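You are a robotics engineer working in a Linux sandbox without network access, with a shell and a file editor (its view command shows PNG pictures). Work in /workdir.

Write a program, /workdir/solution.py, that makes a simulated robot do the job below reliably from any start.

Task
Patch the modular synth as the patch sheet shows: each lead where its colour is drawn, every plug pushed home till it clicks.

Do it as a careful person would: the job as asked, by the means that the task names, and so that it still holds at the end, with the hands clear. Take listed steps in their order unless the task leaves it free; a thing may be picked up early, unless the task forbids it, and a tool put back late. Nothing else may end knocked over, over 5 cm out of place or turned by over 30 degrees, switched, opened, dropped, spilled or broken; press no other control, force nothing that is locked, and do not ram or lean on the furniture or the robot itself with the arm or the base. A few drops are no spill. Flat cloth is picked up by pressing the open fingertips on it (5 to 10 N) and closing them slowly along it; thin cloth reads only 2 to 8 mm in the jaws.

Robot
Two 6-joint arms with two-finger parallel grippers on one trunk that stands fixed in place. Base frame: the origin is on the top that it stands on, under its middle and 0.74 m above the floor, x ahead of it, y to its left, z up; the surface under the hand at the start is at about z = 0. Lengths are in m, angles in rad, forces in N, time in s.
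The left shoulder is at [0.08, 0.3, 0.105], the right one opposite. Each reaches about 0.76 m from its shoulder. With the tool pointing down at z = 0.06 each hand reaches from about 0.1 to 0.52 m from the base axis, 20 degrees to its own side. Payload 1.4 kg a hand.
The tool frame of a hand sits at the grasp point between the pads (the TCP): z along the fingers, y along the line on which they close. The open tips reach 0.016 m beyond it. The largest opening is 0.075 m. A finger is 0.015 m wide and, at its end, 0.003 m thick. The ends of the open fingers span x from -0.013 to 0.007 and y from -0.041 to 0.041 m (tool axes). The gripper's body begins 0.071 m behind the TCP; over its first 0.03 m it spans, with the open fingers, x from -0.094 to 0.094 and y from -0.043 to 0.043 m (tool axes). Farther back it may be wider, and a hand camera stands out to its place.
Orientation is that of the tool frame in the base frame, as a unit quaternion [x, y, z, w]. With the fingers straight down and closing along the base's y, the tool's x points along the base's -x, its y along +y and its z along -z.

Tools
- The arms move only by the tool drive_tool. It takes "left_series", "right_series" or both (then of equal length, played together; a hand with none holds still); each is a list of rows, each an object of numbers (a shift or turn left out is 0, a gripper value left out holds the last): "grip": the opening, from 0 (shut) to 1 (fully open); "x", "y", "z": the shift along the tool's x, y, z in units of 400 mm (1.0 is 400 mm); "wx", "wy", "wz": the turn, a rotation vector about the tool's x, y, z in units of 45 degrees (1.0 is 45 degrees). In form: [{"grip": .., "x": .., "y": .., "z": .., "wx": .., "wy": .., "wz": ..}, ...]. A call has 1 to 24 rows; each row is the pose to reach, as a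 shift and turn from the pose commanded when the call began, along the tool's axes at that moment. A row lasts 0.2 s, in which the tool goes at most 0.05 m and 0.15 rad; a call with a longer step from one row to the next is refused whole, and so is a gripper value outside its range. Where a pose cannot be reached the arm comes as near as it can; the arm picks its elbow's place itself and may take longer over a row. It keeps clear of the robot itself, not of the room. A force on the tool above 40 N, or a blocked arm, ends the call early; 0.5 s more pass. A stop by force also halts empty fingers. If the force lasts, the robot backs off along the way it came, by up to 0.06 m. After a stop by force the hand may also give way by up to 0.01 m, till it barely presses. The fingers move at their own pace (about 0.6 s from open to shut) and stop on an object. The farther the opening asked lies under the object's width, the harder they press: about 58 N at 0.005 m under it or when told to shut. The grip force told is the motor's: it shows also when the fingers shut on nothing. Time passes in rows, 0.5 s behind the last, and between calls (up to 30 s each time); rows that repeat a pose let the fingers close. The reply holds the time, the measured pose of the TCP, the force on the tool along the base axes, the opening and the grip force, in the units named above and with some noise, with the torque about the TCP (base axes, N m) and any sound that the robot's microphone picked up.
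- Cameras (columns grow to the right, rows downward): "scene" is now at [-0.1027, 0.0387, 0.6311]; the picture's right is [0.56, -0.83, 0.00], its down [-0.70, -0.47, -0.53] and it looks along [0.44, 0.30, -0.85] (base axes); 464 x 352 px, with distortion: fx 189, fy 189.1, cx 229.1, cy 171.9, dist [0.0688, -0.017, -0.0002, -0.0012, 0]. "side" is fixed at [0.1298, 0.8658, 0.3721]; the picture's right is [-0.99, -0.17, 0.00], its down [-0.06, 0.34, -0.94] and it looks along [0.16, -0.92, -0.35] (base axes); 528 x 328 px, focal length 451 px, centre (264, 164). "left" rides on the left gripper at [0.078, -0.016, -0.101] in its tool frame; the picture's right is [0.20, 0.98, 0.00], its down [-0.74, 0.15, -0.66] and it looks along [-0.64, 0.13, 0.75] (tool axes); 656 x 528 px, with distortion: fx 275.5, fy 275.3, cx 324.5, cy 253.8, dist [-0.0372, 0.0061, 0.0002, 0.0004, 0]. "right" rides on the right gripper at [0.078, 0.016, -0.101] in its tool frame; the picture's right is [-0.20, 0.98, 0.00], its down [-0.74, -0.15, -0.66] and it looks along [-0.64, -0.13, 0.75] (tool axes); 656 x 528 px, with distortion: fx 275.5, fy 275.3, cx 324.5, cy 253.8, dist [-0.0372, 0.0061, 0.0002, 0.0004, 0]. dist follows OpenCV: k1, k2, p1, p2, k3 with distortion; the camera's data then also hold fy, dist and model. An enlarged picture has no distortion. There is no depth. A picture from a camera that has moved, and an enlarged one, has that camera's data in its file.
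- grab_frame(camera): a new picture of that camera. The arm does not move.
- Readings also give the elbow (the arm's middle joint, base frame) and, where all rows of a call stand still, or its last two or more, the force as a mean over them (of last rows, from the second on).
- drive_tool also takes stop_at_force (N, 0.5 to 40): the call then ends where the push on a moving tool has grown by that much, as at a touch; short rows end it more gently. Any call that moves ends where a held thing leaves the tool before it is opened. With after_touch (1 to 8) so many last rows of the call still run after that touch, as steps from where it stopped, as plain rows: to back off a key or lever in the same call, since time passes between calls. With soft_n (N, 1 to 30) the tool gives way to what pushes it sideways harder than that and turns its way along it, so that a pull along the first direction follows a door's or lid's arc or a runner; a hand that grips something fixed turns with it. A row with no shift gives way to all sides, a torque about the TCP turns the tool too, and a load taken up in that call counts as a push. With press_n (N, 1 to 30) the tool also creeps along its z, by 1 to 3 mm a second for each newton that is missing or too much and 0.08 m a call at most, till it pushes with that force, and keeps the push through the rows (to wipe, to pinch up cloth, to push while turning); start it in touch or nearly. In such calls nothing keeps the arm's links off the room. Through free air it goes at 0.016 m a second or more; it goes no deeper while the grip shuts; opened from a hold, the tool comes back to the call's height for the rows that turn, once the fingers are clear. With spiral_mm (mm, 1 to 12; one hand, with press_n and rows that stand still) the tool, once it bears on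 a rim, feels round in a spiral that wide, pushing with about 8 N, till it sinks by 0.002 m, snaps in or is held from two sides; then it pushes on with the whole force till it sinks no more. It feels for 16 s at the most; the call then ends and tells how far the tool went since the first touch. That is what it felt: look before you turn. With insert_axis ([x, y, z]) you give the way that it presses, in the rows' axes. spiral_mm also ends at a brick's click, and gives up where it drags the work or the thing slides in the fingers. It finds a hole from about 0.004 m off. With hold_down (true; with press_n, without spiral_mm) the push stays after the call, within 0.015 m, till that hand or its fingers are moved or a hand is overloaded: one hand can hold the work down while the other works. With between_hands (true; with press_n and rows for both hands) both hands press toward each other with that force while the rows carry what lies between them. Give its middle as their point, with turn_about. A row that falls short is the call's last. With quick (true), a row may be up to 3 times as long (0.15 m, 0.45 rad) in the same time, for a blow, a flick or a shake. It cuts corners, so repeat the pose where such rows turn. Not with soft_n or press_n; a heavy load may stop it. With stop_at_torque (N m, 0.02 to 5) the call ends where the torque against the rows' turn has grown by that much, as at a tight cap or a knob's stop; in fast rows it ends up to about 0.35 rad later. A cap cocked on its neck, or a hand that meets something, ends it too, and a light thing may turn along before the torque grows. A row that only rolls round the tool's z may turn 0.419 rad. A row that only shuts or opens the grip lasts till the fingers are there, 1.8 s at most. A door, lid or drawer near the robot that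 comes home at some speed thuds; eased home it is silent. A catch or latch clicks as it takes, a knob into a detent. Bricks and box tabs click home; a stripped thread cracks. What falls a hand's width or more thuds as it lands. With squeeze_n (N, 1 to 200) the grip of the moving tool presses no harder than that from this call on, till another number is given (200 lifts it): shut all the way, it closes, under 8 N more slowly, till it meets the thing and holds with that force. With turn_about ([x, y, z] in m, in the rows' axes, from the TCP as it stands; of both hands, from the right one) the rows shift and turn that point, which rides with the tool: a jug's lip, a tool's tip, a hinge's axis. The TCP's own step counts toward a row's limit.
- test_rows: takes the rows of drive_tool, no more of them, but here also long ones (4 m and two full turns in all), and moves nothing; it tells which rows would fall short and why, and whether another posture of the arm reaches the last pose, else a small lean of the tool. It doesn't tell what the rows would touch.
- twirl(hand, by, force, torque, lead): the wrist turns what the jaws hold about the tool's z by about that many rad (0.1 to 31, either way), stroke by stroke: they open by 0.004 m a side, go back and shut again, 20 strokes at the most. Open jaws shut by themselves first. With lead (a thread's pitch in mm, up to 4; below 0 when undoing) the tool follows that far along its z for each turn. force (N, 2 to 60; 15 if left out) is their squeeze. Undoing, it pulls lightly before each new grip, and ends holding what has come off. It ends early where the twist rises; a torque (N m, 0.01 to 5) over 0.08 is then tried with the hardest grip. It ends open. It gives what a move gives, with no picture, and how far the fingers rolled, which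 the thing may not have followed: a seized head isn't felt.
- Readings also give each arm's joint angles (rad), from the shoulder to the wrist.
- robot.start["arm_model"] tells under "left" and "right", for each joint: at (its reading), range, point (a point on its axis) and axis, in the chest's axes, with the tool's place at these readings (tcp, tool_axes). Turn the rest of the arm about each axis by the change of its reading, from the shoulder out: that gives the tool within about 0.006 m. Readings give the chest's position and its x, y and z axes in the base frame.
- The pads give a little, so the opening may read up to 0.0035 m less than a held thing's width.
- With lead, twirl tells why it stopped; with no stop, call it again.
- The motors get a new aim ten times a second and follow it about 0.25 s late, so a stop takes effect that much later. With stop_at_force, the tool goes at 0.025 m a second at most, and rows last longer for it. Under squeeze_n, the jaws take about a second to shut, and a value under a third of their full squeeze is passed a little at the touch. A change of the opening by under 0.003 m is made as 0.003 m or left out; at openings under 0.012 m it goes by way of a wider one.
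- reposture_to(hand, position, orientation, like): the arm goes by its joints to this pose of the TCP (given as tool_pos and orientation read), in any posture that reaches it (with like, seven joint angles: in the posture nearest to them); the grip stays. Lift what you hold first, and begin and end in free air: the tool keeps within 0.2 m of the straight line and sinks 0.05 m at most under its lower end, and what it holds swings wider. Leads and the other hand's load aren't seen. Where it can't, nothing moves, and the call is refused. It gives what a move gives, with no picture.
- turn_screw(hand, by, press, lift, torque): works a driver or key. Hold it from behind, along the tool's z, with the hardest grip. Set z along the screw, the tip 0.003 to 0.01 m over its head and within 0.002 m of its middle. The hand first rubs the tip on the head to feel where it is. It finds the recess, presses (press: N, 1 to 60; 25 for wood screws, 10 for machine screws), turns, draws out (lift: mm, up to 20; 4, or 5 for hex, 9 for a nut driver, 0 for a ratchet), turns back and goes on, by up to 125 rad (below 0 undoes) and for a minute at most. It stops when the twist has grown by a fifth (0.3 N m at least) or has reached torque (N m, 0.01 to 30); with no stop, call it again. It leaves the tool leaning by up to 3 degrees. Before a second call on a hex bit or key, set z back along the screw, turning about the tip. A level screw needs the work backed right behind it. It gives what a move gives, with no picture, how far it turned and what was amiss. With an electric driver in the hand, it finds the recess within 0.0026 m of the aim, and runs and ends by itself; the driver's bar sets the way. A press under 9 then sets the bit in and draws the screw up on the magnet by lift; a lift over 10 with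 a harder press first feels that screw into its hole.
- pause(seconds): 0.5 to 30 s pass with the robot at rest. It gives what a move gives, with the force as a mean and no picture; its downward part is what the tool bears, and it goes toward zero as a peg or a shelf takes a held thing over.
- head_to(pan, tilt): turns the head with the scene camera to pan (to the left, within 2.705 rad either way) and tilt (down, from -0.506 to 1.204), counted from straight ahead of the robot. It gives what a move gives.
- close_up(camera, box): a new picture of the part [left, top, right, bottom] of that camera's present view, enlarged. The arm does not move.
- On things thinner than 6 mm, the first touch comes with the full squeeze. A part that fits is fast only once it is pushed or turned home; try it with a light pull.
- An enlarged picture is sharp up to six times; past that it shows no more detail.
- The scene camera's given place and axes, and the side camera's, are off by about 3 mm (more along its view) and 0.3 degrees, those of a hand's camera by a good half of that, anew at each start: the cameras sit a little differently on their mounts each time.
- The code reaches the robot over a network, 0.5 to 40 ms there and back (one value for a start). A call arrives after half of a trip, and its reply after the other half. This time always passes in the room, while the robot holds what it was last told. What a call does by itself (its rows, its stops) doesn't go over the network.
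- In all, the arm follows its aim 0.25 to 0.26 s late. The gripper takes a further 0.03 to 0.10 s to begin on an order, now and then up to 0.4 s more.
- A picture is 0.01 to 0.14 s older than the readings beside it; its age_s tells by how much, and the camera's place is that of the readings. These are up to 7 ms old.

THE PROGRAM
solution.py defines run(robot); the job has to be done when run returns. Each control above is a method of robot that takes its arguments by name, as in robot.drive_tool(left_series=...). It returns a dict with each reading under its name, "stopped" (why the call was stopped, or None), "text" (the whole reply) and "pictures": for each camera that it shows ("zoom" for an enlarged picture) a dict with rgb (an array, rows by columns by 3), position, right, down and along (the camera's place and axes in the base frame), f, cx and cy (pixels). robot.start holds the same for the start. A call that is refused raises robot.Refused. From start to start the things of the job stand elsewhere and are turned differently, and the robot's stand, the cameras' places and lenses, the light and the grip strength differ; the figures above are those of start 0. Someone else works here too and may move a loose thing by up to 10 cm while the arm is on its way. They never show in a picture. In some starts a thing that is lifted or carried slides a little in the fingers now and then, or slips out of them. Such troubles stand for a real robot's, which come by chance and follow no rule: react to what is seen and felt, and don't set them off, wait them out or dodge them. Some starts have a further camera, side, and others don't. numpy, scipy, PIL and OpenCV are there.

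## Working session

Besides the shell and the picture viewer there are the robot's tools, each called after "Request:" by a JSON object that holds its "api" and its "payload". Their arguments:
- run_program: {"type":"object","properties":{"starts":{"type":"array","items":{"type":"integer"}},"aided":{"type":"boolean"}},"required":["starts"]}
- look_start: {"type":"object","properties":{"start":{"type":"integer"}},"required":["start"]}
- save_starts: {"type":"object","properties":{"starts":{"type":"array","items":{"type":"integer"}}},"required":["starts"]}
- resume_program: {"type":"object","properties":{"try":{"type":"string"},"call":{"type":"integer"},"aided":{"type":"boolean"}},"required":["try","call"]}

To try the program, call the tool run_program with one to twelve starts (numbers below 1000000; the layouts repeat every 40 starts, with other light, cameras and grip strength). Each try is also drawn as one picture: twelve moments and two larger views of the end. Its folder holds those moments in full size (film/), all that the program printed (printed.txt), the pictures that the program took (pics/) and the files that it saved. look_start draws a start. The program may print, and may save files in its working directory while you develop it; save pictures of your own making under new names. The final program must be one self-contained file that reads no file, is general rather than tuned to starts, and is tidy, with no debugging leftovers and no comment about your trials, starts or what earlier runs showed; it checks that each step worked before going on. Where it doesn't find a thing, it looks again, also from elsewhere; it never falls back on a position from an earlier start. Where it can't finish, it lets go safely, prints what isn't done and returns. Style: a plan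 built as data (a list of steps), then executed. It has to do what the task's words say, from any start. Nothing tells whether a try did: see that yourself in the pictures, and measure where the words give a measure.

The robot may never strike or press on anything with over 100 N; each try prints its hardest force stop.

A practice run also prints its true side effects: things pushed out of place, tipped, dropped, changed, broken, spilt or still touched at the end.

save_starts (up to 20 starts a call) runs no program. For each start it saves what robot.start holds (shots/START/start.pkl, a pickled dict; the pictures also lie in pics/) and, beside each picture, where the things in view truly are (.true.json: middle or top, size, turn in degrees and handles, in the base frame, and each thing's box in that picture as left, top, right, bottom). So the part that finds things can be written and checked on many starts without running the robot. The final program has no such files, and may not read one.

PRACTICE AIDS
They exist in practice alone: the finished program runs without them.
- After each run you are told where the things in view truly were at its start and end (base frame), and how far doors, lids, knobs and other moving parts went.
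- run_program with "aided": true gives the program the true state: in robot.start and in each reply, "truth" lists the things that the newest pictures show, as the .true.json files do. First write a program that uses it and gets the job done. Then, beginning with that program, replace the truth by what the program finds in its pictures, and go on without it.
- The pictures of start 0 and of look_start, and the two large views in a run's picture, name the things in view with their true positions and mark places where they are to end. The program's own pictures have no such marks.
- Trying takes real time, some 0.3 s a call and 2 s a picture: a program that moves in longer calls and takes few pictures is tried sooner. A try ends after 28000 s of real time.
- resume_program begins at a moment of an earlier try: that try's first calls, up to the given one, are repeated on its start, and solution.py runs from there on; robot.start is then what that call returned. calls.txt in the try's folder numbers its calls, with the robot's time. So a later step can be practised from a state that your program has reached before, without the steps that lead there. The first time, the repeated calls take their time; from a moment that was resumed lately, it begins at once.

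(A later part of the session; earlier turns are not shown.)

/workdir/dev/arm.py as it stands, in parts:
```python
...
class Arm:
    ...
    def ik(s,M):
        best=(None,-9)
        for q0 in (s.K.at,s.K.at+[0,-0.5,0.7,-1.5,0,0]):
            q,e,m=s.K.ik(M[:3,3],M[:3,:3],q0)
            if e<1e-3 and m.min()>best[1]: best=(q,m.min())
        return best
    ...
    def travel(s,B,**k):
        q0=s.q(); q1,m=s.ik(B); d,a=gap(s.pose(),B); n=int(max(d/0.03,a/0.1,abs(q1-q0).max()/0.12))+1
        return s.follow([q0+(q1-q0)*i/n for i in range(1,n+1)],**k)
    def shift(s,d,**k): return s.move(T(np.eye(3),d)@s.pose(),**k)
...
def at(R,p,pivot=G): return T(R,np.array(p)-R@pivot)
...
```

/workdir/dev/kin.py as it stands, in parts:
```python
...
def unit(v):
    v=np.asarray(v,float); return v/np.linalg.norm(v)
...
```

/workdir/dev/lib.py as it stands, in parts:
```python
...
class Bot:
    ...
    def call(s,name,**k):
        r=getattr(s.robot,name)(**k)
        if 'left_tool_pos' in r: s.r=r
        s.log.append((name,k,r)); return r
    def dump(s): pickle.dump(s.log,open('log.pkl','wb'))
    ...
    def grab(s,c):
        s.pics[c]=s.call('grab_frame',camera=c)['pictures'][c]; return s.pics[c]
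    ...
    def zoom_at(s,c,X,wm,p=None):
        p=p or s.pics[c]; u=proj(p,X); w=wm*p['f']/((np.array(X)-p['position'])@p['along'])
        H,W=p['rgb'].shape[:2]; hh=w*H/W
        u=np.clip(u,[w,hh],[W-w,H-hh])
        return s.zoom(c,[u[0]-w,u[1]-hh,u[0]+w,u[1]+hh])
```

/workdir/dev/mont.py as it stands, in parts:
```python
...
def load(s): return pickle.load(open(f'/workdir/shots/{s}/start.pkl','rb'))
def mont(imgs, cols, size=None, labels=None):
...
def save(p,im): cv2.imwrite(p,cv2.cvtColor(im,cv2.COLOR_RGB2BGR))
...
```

View /workdir/dev/v/a.png

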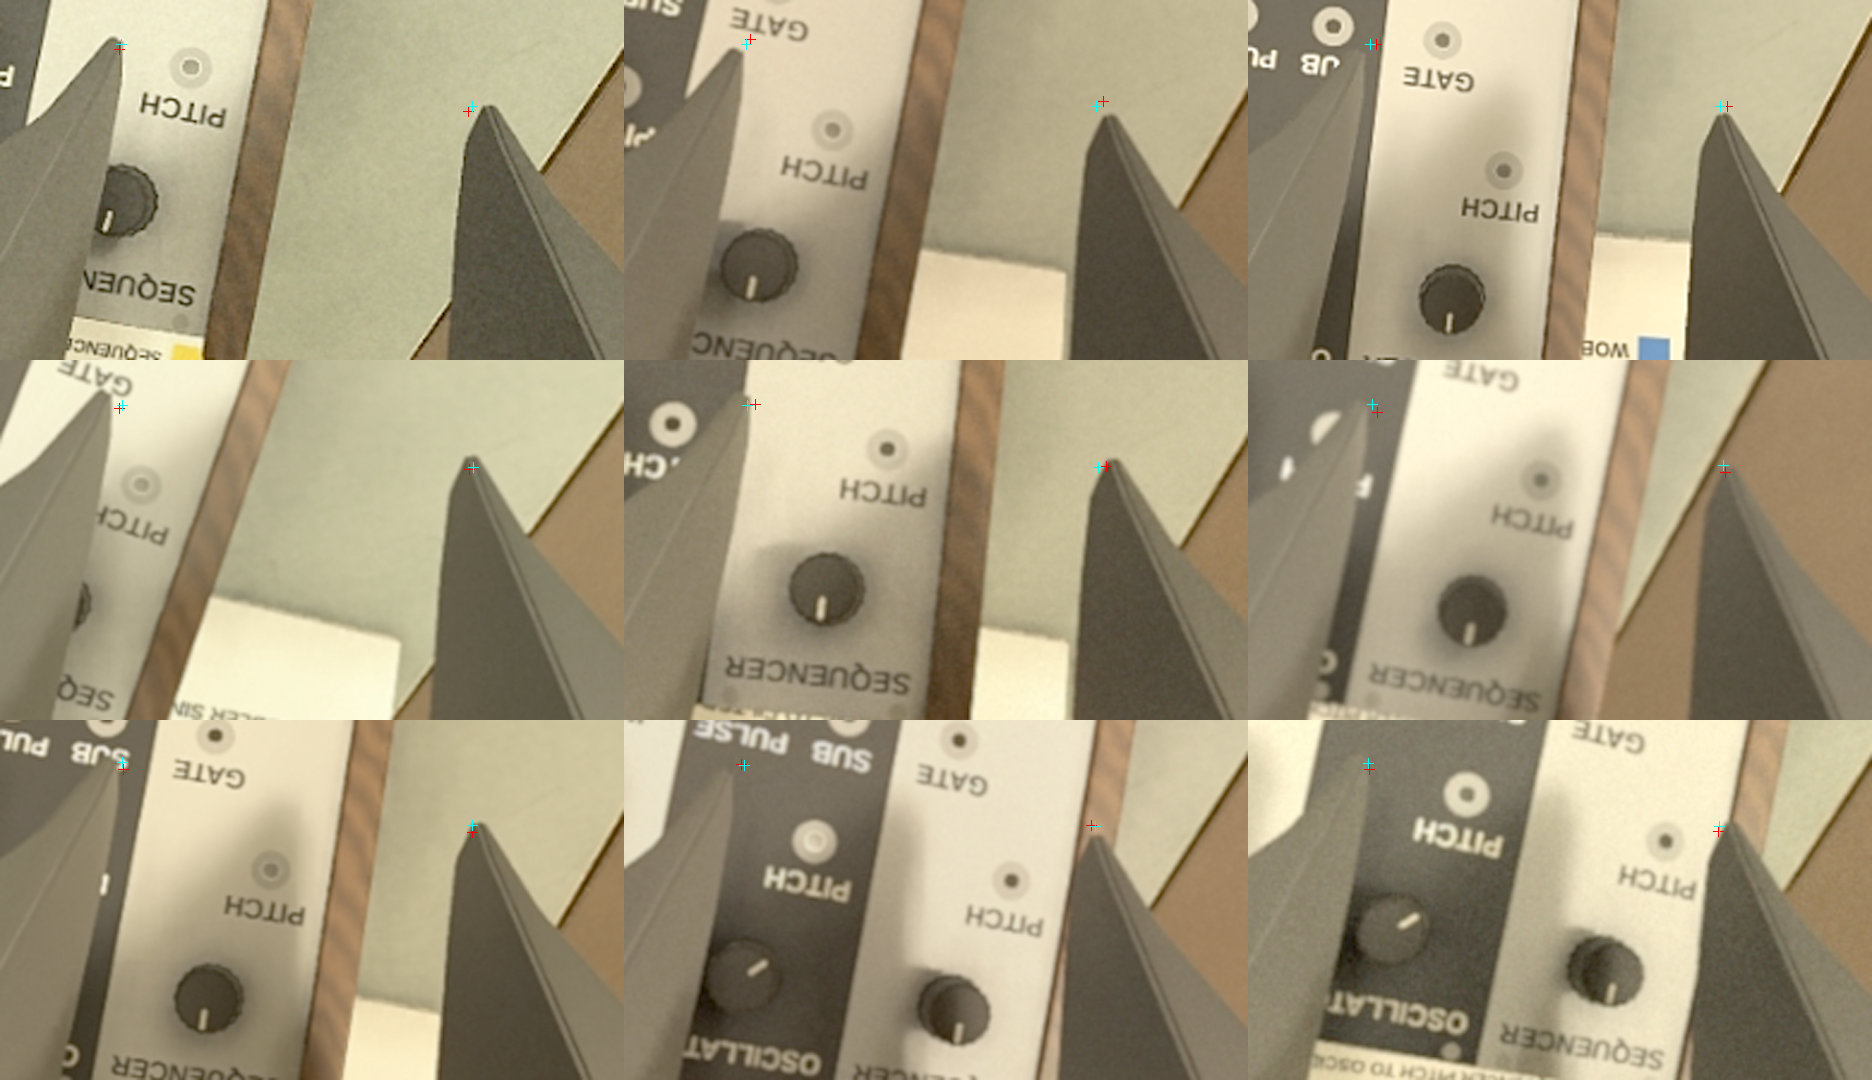

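```bash
cd /workdir/dev; cat > k5.py <<'E'
from see import *
from mont import load
st=load(0); b=Bot(type('R',(),dict(start=st))); L=Arm(b,st); R=Arm(b,st,'right')
for p in ([0.3,0.42,0.17],[0.3,0.45,0.2],[0.28,0.48,0.2]):
    o=unit([p[0]-0.08,p[1]-0.3,0]); q,m=L.ik(at(gr(o,35),p)); print(p,q,m)
for p in ([0.3,-0.2,0.2],[0.28,-0.18,0.2],[0.3,-0.25,0.2]):
  for t in (40,60,80):
    o=unit([p[0]-0.08,p[1]+0.3,0]); q,m=R.ik(at(gr(o,t),p)); print(p,t,q,m)
print([load(s)['left_tool_pos'] for s in range(0,40,3)])
print([load(s)['chest position'] for s in range(0,40,8)],[load(s)['pictures']['scene']['position'] for s in range(0,40,8)],[(load(s)['pictures']['scene']['f'],load(s)['pictures']['scene']['rgb'].shape) for s in range(0,40,8)])
E
python3 k5.py; cd ..; cat > solution.py <<'E'
import sys; sys.path.insert(0,'/workdir/dev')
from see import *
def run(robot):
    b=Bot(robot); st=robot.start; L=Arm(b,st); R=Arm(b,st,'right')
    L.shift([-0.04,0,0.03])
    L.travel(at(gr(az(35),35),[0.3,0.45,0.2]))
    b.call('head_to',pan=0.3,tilt=0.9)
    p=b.grab('scene')
    b.zoom_at('scene',[0.47,0.16,0.13],0.3)
    b.zoom_at('scene',[0.53,0.16,0.2],0.24)
    b.zoom_at('scene',[0.3,0.16,0.0],0.36)
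    b.zoom_at('scene',[0.3,0.3,0.0],0.2)
    b.zoom_at('scene',[0.3,0.04,0.0],0.2)
    b.dump()
E
```

```text
[0.3, 0.42, 0.17] [-0.4523 -0.4071  1.9961  0.9421  1.5978  0.0385] 0.5937989678814355
[0.3, 0.45, 0.2] [-0.5468 -0.3229  1.8212  1.033   1.6004  0.0423] 0.5029243166635273
[0.28, 0.48, 0.2] [-0.6718 -0.3183  1.8182  1.0317  1.6058  0.05  ] 0.5042151447513707
[0.3, -0.2, 0.2] 40 [ 0.3805 -0.4902  1.9581  0.9759  1.5411 -0.0354] 0.5599535145705871
[0.3, -0.2, 0.2] 60 [ 0.3619 -0.8247  2.3057  0.6142  1.5147 -0.0325] 0.7112128520495946
[0.3, -0.2, 0.2] 80 [ 0.3366 -1.1479  2.654   0.2397  1.4822 -0.0157] 0.38798812607899524
[0.28, -0.18, 0.2] 40 [ 0.4799 -0.5238  1.9734  0.9946  1.5319 -0.0464] 0.5413155128156403
[0.28, -0.18, 0.2] 60 [ 0.4536 -0.8622  2.3118  0.6463  1.4956 -0.0435] 0.6736512446845797
[0.28, -0.18, 0.2] 80 [ 0.4161 -1.1974  2.6529  0.291   1.4483 -0.0218] 0.33851520018198866
[0.3, -0.25, 0.2] 40 [ 0.1965 -0.5438  1.9822  1.0051  1.5534 -0.0207] 0.5307866116649853
[0.3, -0.25, 0.2] 60 [ 0.1842 -0.8852  2.3154  0.6644  1.5368 -0.0197] 0.6506698394846365
[0.3, -0.25, 0.2] 80 [ 0.166  -1.2282  2.6516  0.3221  1.5142 -0.0101] 0.3076752437684116
[[0.3992, 0.293, 0.1196], [0.4, 0.2925, 0.1222], [0.3985, 0.2927, 0.1158], [0.4065, 0.2927, 0.1247], [0.3982, 0.2919, 0.1157], [0.3982, 0.2926, 0.1087], [0.4004, 0.2912, 0.1165], [0.3991, 0.2921, 0.116], [0.3981, 0.292, 0.1155], [0.3992, 0.2924, 0.1157], [0.3988, 0.2929, 0.1159], [0.3991, 0.2926, 0.1155], [0.399, 0.2928, 0.1152], [0.3997, 0.2922, 0.1152]]
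[[-0.0001, -0.0, 0.1051], [0.0, -0.0001, 0.1048], [-0.0001, -0.0002, 0.1051], [-0.0001, -0.0002, 0.1049], [0.0002, -0.0002, 0.1051]] [array([-0.1027,  0.0387,  0.6311]), array([-0.0958,  0.0383,  0.638 ]), array([-0.0916,  0.0288,  0.6372]), array([-0.0841,  0.0157,  0.642 ]), array([-0.0906,  0.0208,  0.635 ])] [(189.0, (352, 464, 3)), (224.8, (352, 464, 3)), (201.5, (352, 464, 3)), (187.7, (352, 464, 3)), (230.9, (352, 464, 3))]
```

Request:
{"api": "run_program", "payload": {"starts": [0,2,5,9,11,25]}}

```text
start 0: the program ran to its end; ended at 5 s after 9 calls; force stops 0; side effects: none; picture: runs/023_start0/film.png
truly, at the start (base frame, m): yellow synth lead middle [0.24, 0.356, 0.004]; yellow patch plug middle [0.201, 0.257, 0.006], turned -11.0 degrees; yellow patch plug middle [0.237, 0.252, 0.006], turned -9.0 degrees; red synth lead middle [0.263, -0.039, 0.009]; red patch plug middle [0.219, 0.056, 0.006], turned -7.0 degrees; red patch plug middle [0.256, 0.067, 0.006], turned -173.0 degrees; blue synth lead middle [0.252, 0.047, 0.003]; blue patch plug middle [0.249, 0.153, 0.006], turned 6.0 degrees; blue patch plug middle [0.287, 0.147, 0.006], turned 69.0 degrees; green synth lead middle [0.288, 0.379, 0.003]; green patch plug middle [0.287, 0.274, 0.006], turned -172.0 degrees; green patch plug middle [0.325, 0.279, 0.006], turned 15.0 degrees; sequencer knob middle [0.446, 0.255, 0.103], turned to 141.3 degrees (shut 0.0, open 270.0); oscillator knob middle [0.448, 0.199, 0.103], turned to 0.0 degrees (shut 0.0, open 270.0); black piano key middle [0.448, -0.27, 0.014], turned -89.0 degrees; black piano key middle [0.443, -0.229, 0.014], turned -90.0 degrees
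truly, at the end (base frame, m): yellow synth lead middle [0.24, 0.356, 0.004]; yellow patch plug middle [0.201, 0.257, 0.006], turned -11.0 degrees; yellow patch plug middle [0.237, 0.252, 0.006], turned -9.0 degrees; red synth lead middle [0.263, -0.039, 0.009]; red patch plug middle [0.219, 0.056, 0.006], turned -7.0 degrees; red patch plug middle [0.256, 0.067, 0.006], turned -173.0 degrees; blue synth lead middle [0.252, 0.047, 0.003]; blue patch plug middle [0.249, 0.153, 0.006], turned 6.0 degrees; blue patch plug middle [0.287, 0.147, 0.006], turned 69.0 degrees; green synth lead middle [0.288, 0.379, 0.003]; green patch plug middle [0.287, 0.274, 0.006], turned -172.0 degrees; green patch plug middle [0.325, 0.279, 0.006], turned 15.0 degrees; black piano key middle [0.448, -0.27, 0.014], turned -89.0 degrees; black piano key middle [0.443, -0.229, 0.014], turned -90.0 degrees; white piano key middle [0.309, -0.264, 0.008], turned -91.0 degrees; black piano key middle [0.446, -0.188, 0.014], turned -89.0 degrees
truly, parts that move: sequencer knob turns from 0 (shut) to 270 (open) degrees: 141.3 at the start, 141.3 to 141.3 on the way, 141.3 at the end; oscillator knob turns from 0 (shut) to 270 (open) degrees: 0 at the start, 0 to 0 on the way, 0 at the end
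   err [ 0.2 -1.3 -4.1] u [  5. -13.  13.  20.   0.   6.] 1  t 1.4 [0.3594 0.2917 0.1455] z [ 0.004 -0.018 -1.   ] F [3.3, 0.3, 0.4] w 0.075 0.1 q [0.014, 0.274, 0.0, 1.429, 1.433, 1.553, 0.023] 
   err [-2.7 -0.7  5.5] u [ -8.  -5.  29. -44.  14.  13.] 2  t 4.1 [0.293  0.4463 0.2165] z [ 0.472  0.333 -0.816] F [0.7, -0.6, 1.6] w 0.075 0.1 q [-0.546, -0.33, 0.0, 1.805, 1.052, 1.609, 0.054]

start 2: the program ran to its end; ended at 5 s after 9 calls; force stops 0; side effects: none; picture: runs/023_start2/film.png
truly, at the start (base frame, m): yellow synth lead middle [0.244, 0.394, 0.003]; yellow patch plug middle [0.241, 0.288, 0.006], turned 169.0 degrees; yellow patch plug middle [0.279, 0.294, 0.006], turned 50.0 degrees; red synth lead middle [0.231, 0.037, 0.003]; red patch plug middle [0.211, 0.14, 0.006], turned 169.0 degrees; red patch plug middle [0.249, 0.14, 0.006], turned 23.0 degrees; blue synth lead middle [0.373, -0.066, 0.002]; blue patch plug middle [0.411, 0.006, 0.006], turned 40.0 degrees; blue patch plug middle [0.449, 0.003, 0.006], turned 16.0 degrees; green synth lead middle [0.394, 0.375, 0.003]; green patch plug middle [0.322, 0.298, 0.006], turned 107.0 degrees; green patch plug middle [0.353, 0.277, 0.006], turned 144.0 degrees; sequencer knob middle [0.458, 0.314, 0.103], turned to 135.0 degrees (shut 0.0, open 270.0); oscillator knob middle [0.458, 0.258, 0.103], turned to 0.0 degrees (shut 0.0, open 270.0); filter knob middle [0.457, 0.202, 0.103], turned to 270.0 degrees (shut 0.0, open 270.0); black piano key middle [0.448, -0.27, 0.014], turned -89.0 degrees
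truly, at the end (base frame, m): yellow synth lead middle [0.244, 0.394, 0.003]; yellow patch plug middle [0.241, 0.288, 0.006], turned 169.0 degrees; yellow patch plug middle [0.279, 0.294, 0.006], turned 50.0 degrees; red synth lead middle [0.231, 0.037, 0.003]; red patch plug middle [0.211, 0.14, 0.006], turned 169.0 degrees; red patch plug middle [0.249, 0.14, 0.006], turned 23.0 degrees; blue synth lead middle [0.373, -0.066, 0.002]; blue patch plug middle [0.411, 0.006, 0.006], turned 40.0 degrees; blue patch plug middle [0.449, 0.003, 0.006], turned 16.0 degrees; green synth lead middle [0.394, 0.375, 0.003]; green patch plug middle [0.322, 0.298, 0.006], turned 107.0 degrees; green patch plug middle [0.353, 0.277, 0.006], turned 144.0 degrees; black piano key middle [0.448, -0.27, 0.014], turned -89.0 degrees; black piano key middle [0.443, -0.229, 0.014], turned -90.0 degrees; white piano key middle [0.309, -0.264, 0.008], turned -91.0 degrees; black piano key middle [0.446, -0.188, 0.014], turned -89.0 degrees
truly, parts that move: sequencer knob turns from 0 (shut) to 270 (open) degrees: 135 at the start, 135 to 135 on the way, 135 at the end; oscillator knob turns from 0 (shut) to 270 (open) degrees: 0 at the start, 0 to 0 on the way, 0 at the end; filter knob turns from 0 (shut) to 270 (open) degrees: 270 at the start, 270 to 270 on the way, 270 at the end
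   err [-0.5 -1.  -3.6] u [  5. -13.  13.  20.   0.  11.] 1  t 1.4 [0.3562 0.2923 0.1447] z [-0.028 -0.016 -0.999] F [2.6, 0.4, 1.7] w 0.0749 0.1 q [0.014, 0.291, 0.0, 1.417, 1.461, 1.553, 0.019] 
   err [-2.6  1.1  1.5] u [ -8.   7.  -1. -15.  14.  13.] 2  t 4.1 [0.2931 0.4481 0.2125] z [ 0.481  0.337 -0.809] F [1.2, 0.5, 2.4] w 0.0749 0.0 q [-0.555, -0.342, 0.0, 1.833, 1.023, 1.604, 0.058]

start 5: the program ran to its end; ended at 5 s after 9 calls; force stops 0; side effects: none; picture: runs/023_start5/film.png
truly, at the start (base frame, m): yellow synth lead middle [0.2, 0.385, 0.003]; yellow patch plug middle [0.215, 0.281, 0.006], turned 179.0 degrees; yellow patch plug middle [0.251, 0.293, 0.006], turned 178.0 degrees; red synth lead middle [0.274, -0.004, 0.003]; red patch plug middle [0.221, 0.088, 0.006], turned -172.0 degrees; red patch plug middle [0.257, 0.1, 0.006], turned 43.0 degrees; blue synth lead middle [0.346, -0.034, 0.003]; blue patch plug middle [0.313, 0.066, 0.006], turned 22.0 degrees; blue patch plug middle [0.35, 0.072, 0.006], turned 69.0 degrees; green synth lead middle [0.265, 0.302, 0.002]; green patch plug middle [0.272, 0.195, 0.006], turned 58.0 degrees; green patch plug middle [0.305, 0.214, 0.006], turned -159.0 degrees; sequencer knob middle [0.444, 0.293, 0.103], turned to 135.0 degrees (shut 0.0, open 270.0); oscillator knob middle [0.448, 0.237, 0.103], turned to 0.0 degrees (shut 0.0, open 270.0); black piano key middle [0.448, -0.27, 0.014], turned -89.0 degrees; filter knob middle [0.451, 0.181, 0.103], turned to 270.0 degrees (shut 0.0, open 270.0)
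truly, at the end (base frame, m): yellow synth lead middle [0.2, 0.385, 0.003]; yellow patch plug middle [0.215, 0.281, 0.006], turned 179.0 degrees; yellow patch plug middle [0.251, 0.293, 0.006], turned 178.0 degrees; red synth lead middle [0.274, -0.004, 0.003]; red patch plug middle [0.221, 0.088, 0.006], turned -172.0 degrees; red patch plug middle [0.257, 0.1, 0.006], turned 43.0 degrees; blue synth lead middle [0.346, -0.034, 0.003]; blue patch plug middle [0.313, 0.066, 0.006], turned 22.0 degrees; blue patch plug middle [0.35, 0.072, 0.006], turned 69.0 degrees; green synth lead middle [0.265, 0.302, 0.002]; green patch plug middle [0.272, 0.195, 0.006], turned 58.0 degrees; green patch plug middle [0.305, 0.214, 0.006], turned -159.0 degrees; black piano key middle [0.448, -0.27, 0.014], turned -89.0 degrees; black piano key middle [0.443, -0.229, 0.014], turned -90.0 degrees; white piano key middle [0.309, -0.264, 0.008], turned -91.0 degrees; black piano key middle [0.446, -0.188, 0.014], turned -89.0 degrees
truly, parts that move: sequencer knob turns from 0 (shut) to 270 (open) degrees: 135 at the start, 135 to 135 on the way, 135 at the end; oscillator knob turns from 0 (shut) to 270 (open) degrees: 0 at the start, 0 to 0 on the way, 0 at the end; filter knob turns from 0 (shut) to 270 (open) degrees: 270 at the start, 270 to 270 on the way, 270 at the end
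   err [-0.2 -0.7 -4.1] u [  6. -13.  13.  20.   2.  15.] 1  t 1.4 [0.3557 0.2912 0.1495] z [-0.022 -0.022 -1.   ] F [2.7, 0.5, 1.2] w 0.0752 0.0 q [0.014, 0.288, 0.0, 1.401, 1.475, 1.548, 0.019] 
   err [-0.3  1.   4. ] u [ -8. -11.  25. -32.  14.  13.] 2  t 4.1 [0.2954 0.448  0.215 ] z [ 0.475  0.332 -0.815] F [0.8, 0.7, 1.2] w 0.0752 0.0 q [-0.552, -0.325, 0.0, 1.808, 1.04, 1.604, 0.065]

start 9: the program ran to its end; ended at 5 s after 9 calls; force stops 0; side effects: none; picture: runs/023_start9/film.png
truly, at the start (base frame, m): yellow synth lead middle [0.164, 0.366, 0.003]; yellow patch plug middle [0.194, 0.265, 0.006], turned -173.0 degrees; yellow patch plug middle [0.228, 0.282, 0.006], turned 67.0 degrees; red synth lead middle [0.285, 0.001, 0.003]; red patch plug middle [0.228, 0.09, 0.006], turned -169.0 degrees; red patch plug middle [0.263, 0.104, 0.006], turned 45.0 degrees; blue synth lead middle [0.389, -0.077, 0.014]; blue patch plug middle [0.381, 0.015, 0.006], turned 5.0 degrees; blue patch plug middle [0.421, 0.018, 0.006], turned -177.0 degrees; green synth lead middle [0.26, 0.336, 0.003]; green patch plug middle [0.296, 0.237, 0.006], turned 114.0 degrees; green patch plug middle [0.329, 0.256, 0.006], turned -163.0 degrees; oscillator knob middle [0.443, 0.27, 0.103], turned to 0.0 degrees (shut 0.0, open 270.0); sequencer knob middle [0.44, 0.326, 0.103], turned to 135.8 degrees (shut 0.0, open 270.0); filter knob middle [0.445, 0.214, 0.103], turned to 270.0 degrees (shut 0.0, open 270.0); modular synth middle [0.442, 0.214, 0.063], turned -87.0 degrees
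truly, at the end (base frame, m): yellow synth lead middle [0.164, 0.366, 0.003]; yellow patch plug middle [0.194, 0.265, 0.006], turned -173.0 degrees; yellow patch plug middle [0.228, 0.282, 0.006], turned 67.0 degrees; red synth lead middle [0.285, 0.001, 0.003]; red patch plug middle [0.228, 0.09, 0.006], turned -169.0 degrees; red patch plug middle [0.263, 0.104, 0.006], turned 45.0 degrees; blue synth lead middle [0.389, -0.077, 0.014]; blue patch plug middle [0.381, 0.015, 0.006], turned 5.0 degrees; blue patch plug middle [0.421, 0.018, 0.006], turned -177.0 degrees; green synth lead middle [0.26, 0.336, 0.003]; green patch plug middle [0.296, 0.237, 0.006], turned 114.0 degrees; green patch plug middle [0.329, 0.256, 0.006], turned -163.0 degrees; black piano key middle [0.448, -0.27, 0.014], turned -89.0 degrees; black piano key middle [0.443, -0.229, 0.014], turned -90.0 degrees; white piano key middle [0.309, -0.264, 0.008], turned -91.0 degrees; black piano key middle [0.446, -0.188, 0.014], turned -89.0 degrees
truly, parts that move: oscillator knob turns from 0 (shut) to 270 (open) degrees: 0 at the start, 0 to 0 on the way, 0 at the end; sequencer knob turns from 0 (shut) to 270 (open) degrees: 135.8 at the start, 135.8 to 135.8 on the way, 135.8 at the end; filter knob turns from 0 (shut) to 270 (open) degrees: 270 at the start, 270 to 270 on the way, 270 at the end
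   err [ 0.7 -1.1 -2.2] u [  5. -13.  13.  20.   3.  14.] 1  t 1.4 [0.3672 0.2916 0.1525] z [ 0.044 -0.022 -0.999] F [2.5, 1.1, 1.4] w 0.0749 0.1 q [0.016, 0.274, 0.0, 1.398, 1.428, 1.552, 0.009] 
   err [-1.4 -0.6  2.7] u [ -8.  -7.  18. -33.  14.  13.] 2  t 4.1 [0.2943 0.4464 0.2137] z [ 0.474  0.329 -0.817] F [1.2, -0.5, 1.7] w 0.0749 0.0 q [-0.545, -0.328, 0.0, 1.815, 1.042, 1.606, 0.052]

start 11: the program ran to its end; ended at 5 s after 9 calls; force stops 0; side effects: none; picture: runs/023_start11/film.png
truly, at the start (base frame, m): yellow synth lead middle [0.268, 0.369, 0.003]; yellow patch plug middle [0.249, 0.265, 0.006], turned 161.0 degrees; yellow patch plug middle [0.287, 0.265, 0.006], turned 40.0 degrees; red synth lead middle [0.225, -0.128, 0.003]; red patch plug middle [0.231, -0.023, 0.006], turned 151.0 degrees; red patch plug middle [0.267, -0.032, 0.006], turned -57.0 degrees; blue synth lead middle [0.279, -0.014, 0.003]; blue patch plug middle [0.266, 0.091, 0.006], turned 14.0 degrees; blue patch plug middle [0.304, 0.089, 0.006], turned 72.0 degrees; green synth lead middle [0.335, 0.294, 0.003]; green patch plug middle [0.294, 0.197, 0.006], turned 68.0 degrees; green patch plug middle [0.331, 0.188, 0.006], turned 154.0 degrees; sequencer knob middle [0.452, 0.201, 0.103], turned to 135.0 degrees (shut 0.0, open 270.0); black piano key middle [0.443, -0.279, 0.014], turned -90.0 degrees; black piano key middle [0.448, -0.32, 0.014], turned -89.0 degrees; black piano key middle [0.446, -0.238, 0.014], turned -89.0 degrees
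truly, at the end (base frame, m): yellow synth lead middle [0.268, 0.369, 0.003]; yellow patch plug middle [0.249, 0.265, 0.006], turned 161.0 degrees; yellow patch plug middle [0.287, 0.265, 0.006], turned 40.0 degrees; red synth lead middle [0.225, -0.128, 0.003]; red patch plug middle [0.231, -0.023, 0.006], turned 151.0 degrees; red patch plug middle [0.267, -0.032, 0.006], turned -57.0 degrees; blue synth lead middle [0.279, -0.014, 0.003]; blue patch plug middle [0.266, 0.091, 0.006], turned 14.0 degrees; blue patch plug middle [0.304, 0.089, 0.006], turned 72.0 degrees; green synth lead middle [0.335, 0.294, 0.003]; green patch plug middle [0.294, 0.197, 0.006], turned 68.0 degrees; green patch plug middle [0.331, 0.188, 0.006], turned 154.0 degrees; black piano key middle [0.443, -0.279, 0.014], turned -90.0 degrees; black piano key middle [0.448, -0.32, 0.014], turned -89.0 degrees; black piano key middle [0.446, -0.238, 0.014], turned -89.0 degrees; white piano key middle [0.309, -0.263, 0.008], turned -90.0 degrees
truly, parts that move: sequencer knob turns from 0 (shut) to 270 (open) degrees: 135 at the start, 135 to 135 on the way, 135 at the end
   err [-1.9 -1.5 -2.3] u [  3. -13.  13.  20.   0.  11.] 1  t 1.4 [0.3564 0.2904 0.145 ] z [-0.022 -0.02  -1.   ] F [2.2, 0.2, 0.7] w 0.0749 0.1 q [0.017, 0.288, 0.0, 1.421, 1.456, 1.55, 0.021] 
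   err [1.6 0.2 3.4] u [ -8.  -8.  17. -20.  14.  13.] 2  t 4.1 [0.2973 0.4472 0.2144] z [ 0.485  0.33  -0.81 ] F [1.6, 0.6, 0.6] w 0.0749 0.0 q [-0.545, -0.328, 0.0, 1.817, 1.026, 1.602, 0.054]

start 25: the program ran to its end; ended at 5 s after 9 calls; force stops 0; side effects: none; picture: runs/023_start25/film.png
truly, at the start (base frame, m): yellow synth lead middle [0.274, 0.339, 0.003]; yellow patch plug middle [0.227, 0.244, 0.006], turned 145.0 degrees; yellow patch plug middle [0.263, 0.234, 0.006], turned 25.0 degrees; red synth lead middle [0.224, 0.04, 0.003]; red patch plug middle [0.189, 0.139, 0.006], turned 178.0 degrees; red patch plug middle [0.227, 0.145, 0.006], turned 32.0 degrees; blue synth lead middle [0.407, -0.069, 0.002]; blue patch plug middle [0.43, -0.003, 0.006], turned 54.0 degrees; blue patch plug middle [0.467, 0.006, 0.006], turned 42.0 degrees; green synth lead middle [0.342, 0.266, 0.003]; green patch plug middle [0.302, 0.168, 0.006], turned 72.0 degrees; green patch plug middle [0.339, 0.16, 0.006], turned 155.0 degrees; sequencer knob middle [0.461, 0.313, 0.103], turned to 135.0 degrees (shut 0.0, open 270.0); oscillator knob middle [0.462, 0.258, 0.103], turned to 0.0 degrees (shut 0.0, open 270.0); filter knob middle [0.463, 0.202, 0.103], turned to 270.0 degrees (shut 0.0, open 270.0); black piano key middle [0.448, -0.27, 0.014], turned -89.0 degrees
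truly, at the end (base frame, m): yellow synth lead middle [0.274, 0.339, 0.003]; yellow patch plug middle [0.227, 0.244, 0.006], turned 145.0 degrees; yellow patch plug middle [0.263, 0.234, 0.006], turned 25.0 degrees; red synth lead middle [0.224, 0.04, 0.003]; red patch plug middle [0.189, 0.139, 0.006], turned 178.0 degrees; red patch plug middle [0.227, 0.145, 0.006], turned 32.0 degrees; blue synth lead middle [0.407, -0.069, 0.002]; blue patch plug middle [0.43, -0.003, 0.006], turned 54.0 degrees; blue patch plug middle [0.467, 0.006, 0.006], turned 42.0 degrees; green synth lead middle [0.342, 0.266, 0.003]; green patch plug middle [0.302, 0.168, 0.006], turned 72.0 degrees; green patch plug middle [0.339, 0.16, 0.006], turned 155.0 degrees; black piano key middle [0.448, -0.27, 0.014], turned -89.0 degrees; black piano key middle [0.443, -0.229, 0.014], turned -90.0 degrees; white piano key middle [0.309, -0.264, 0.008], turned -91.0 degrees; black piano key middle [0.446, -0.188, 0.014], turned -89.0 degrees
truly, parts that move: sequencer knob turns from 0 (shut) to 270 (open) degrees: 135 at the start, 135 to 135 on the way, 135 at the end; oscillator knob turns from 0 (shut) to 270 (open) degrees: 0 at the start, 0 to 0 on the way, 0 at the end; filter knob turns from 0 (shut) to 270 (open) degrees: 270 at the start, 270 to 270 on the way, 270 at the end
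   err [-0.6 -0.8 -4.3] u [  5. -13.  13.  20.   0.  13.] 1  t 1.4 [0.3595 0.2911 0.1415] z [-0.006 -0.022 -1.   ] F [2.6, 0.2, 1.1] w 0.0749 0.0 q [0.014, 0.284, 0.0, 1.436, 1.428, 1.548, 0.021] 
   err [-1.9  1.4  6. ] u [ -8. -15.  38. -47.  14.  13.] 2  t 4.1 [0.2938 0.4484 0.217 ] z [ 0.472  0.329 -0.818] F [0.9, -0.3, 1.8] w 0.0749 0.0 q [-0.555, -0.321, 0.0, 1.796, 1.054, 1.602, 0.047]
```

```bash
cd /workdir/dev; cat > t3.py <<'E'
from see import *; from mont import *; import glob
ims=[]
for s in (0,2,9):
    l=pickle.load(open(f'/workdir/runs/023_start{s}/log.pkl','rb')); zs=[r['pictures']['zoom'] for n,k,r in l if n=='close_up']
    ims+=[zs[i]['rgb'] for i in (0,1,2,4)]
save('v/a.png',mont(ims,4,(464,352)))
E
python3 t3.py
```

```text
(no output)
```

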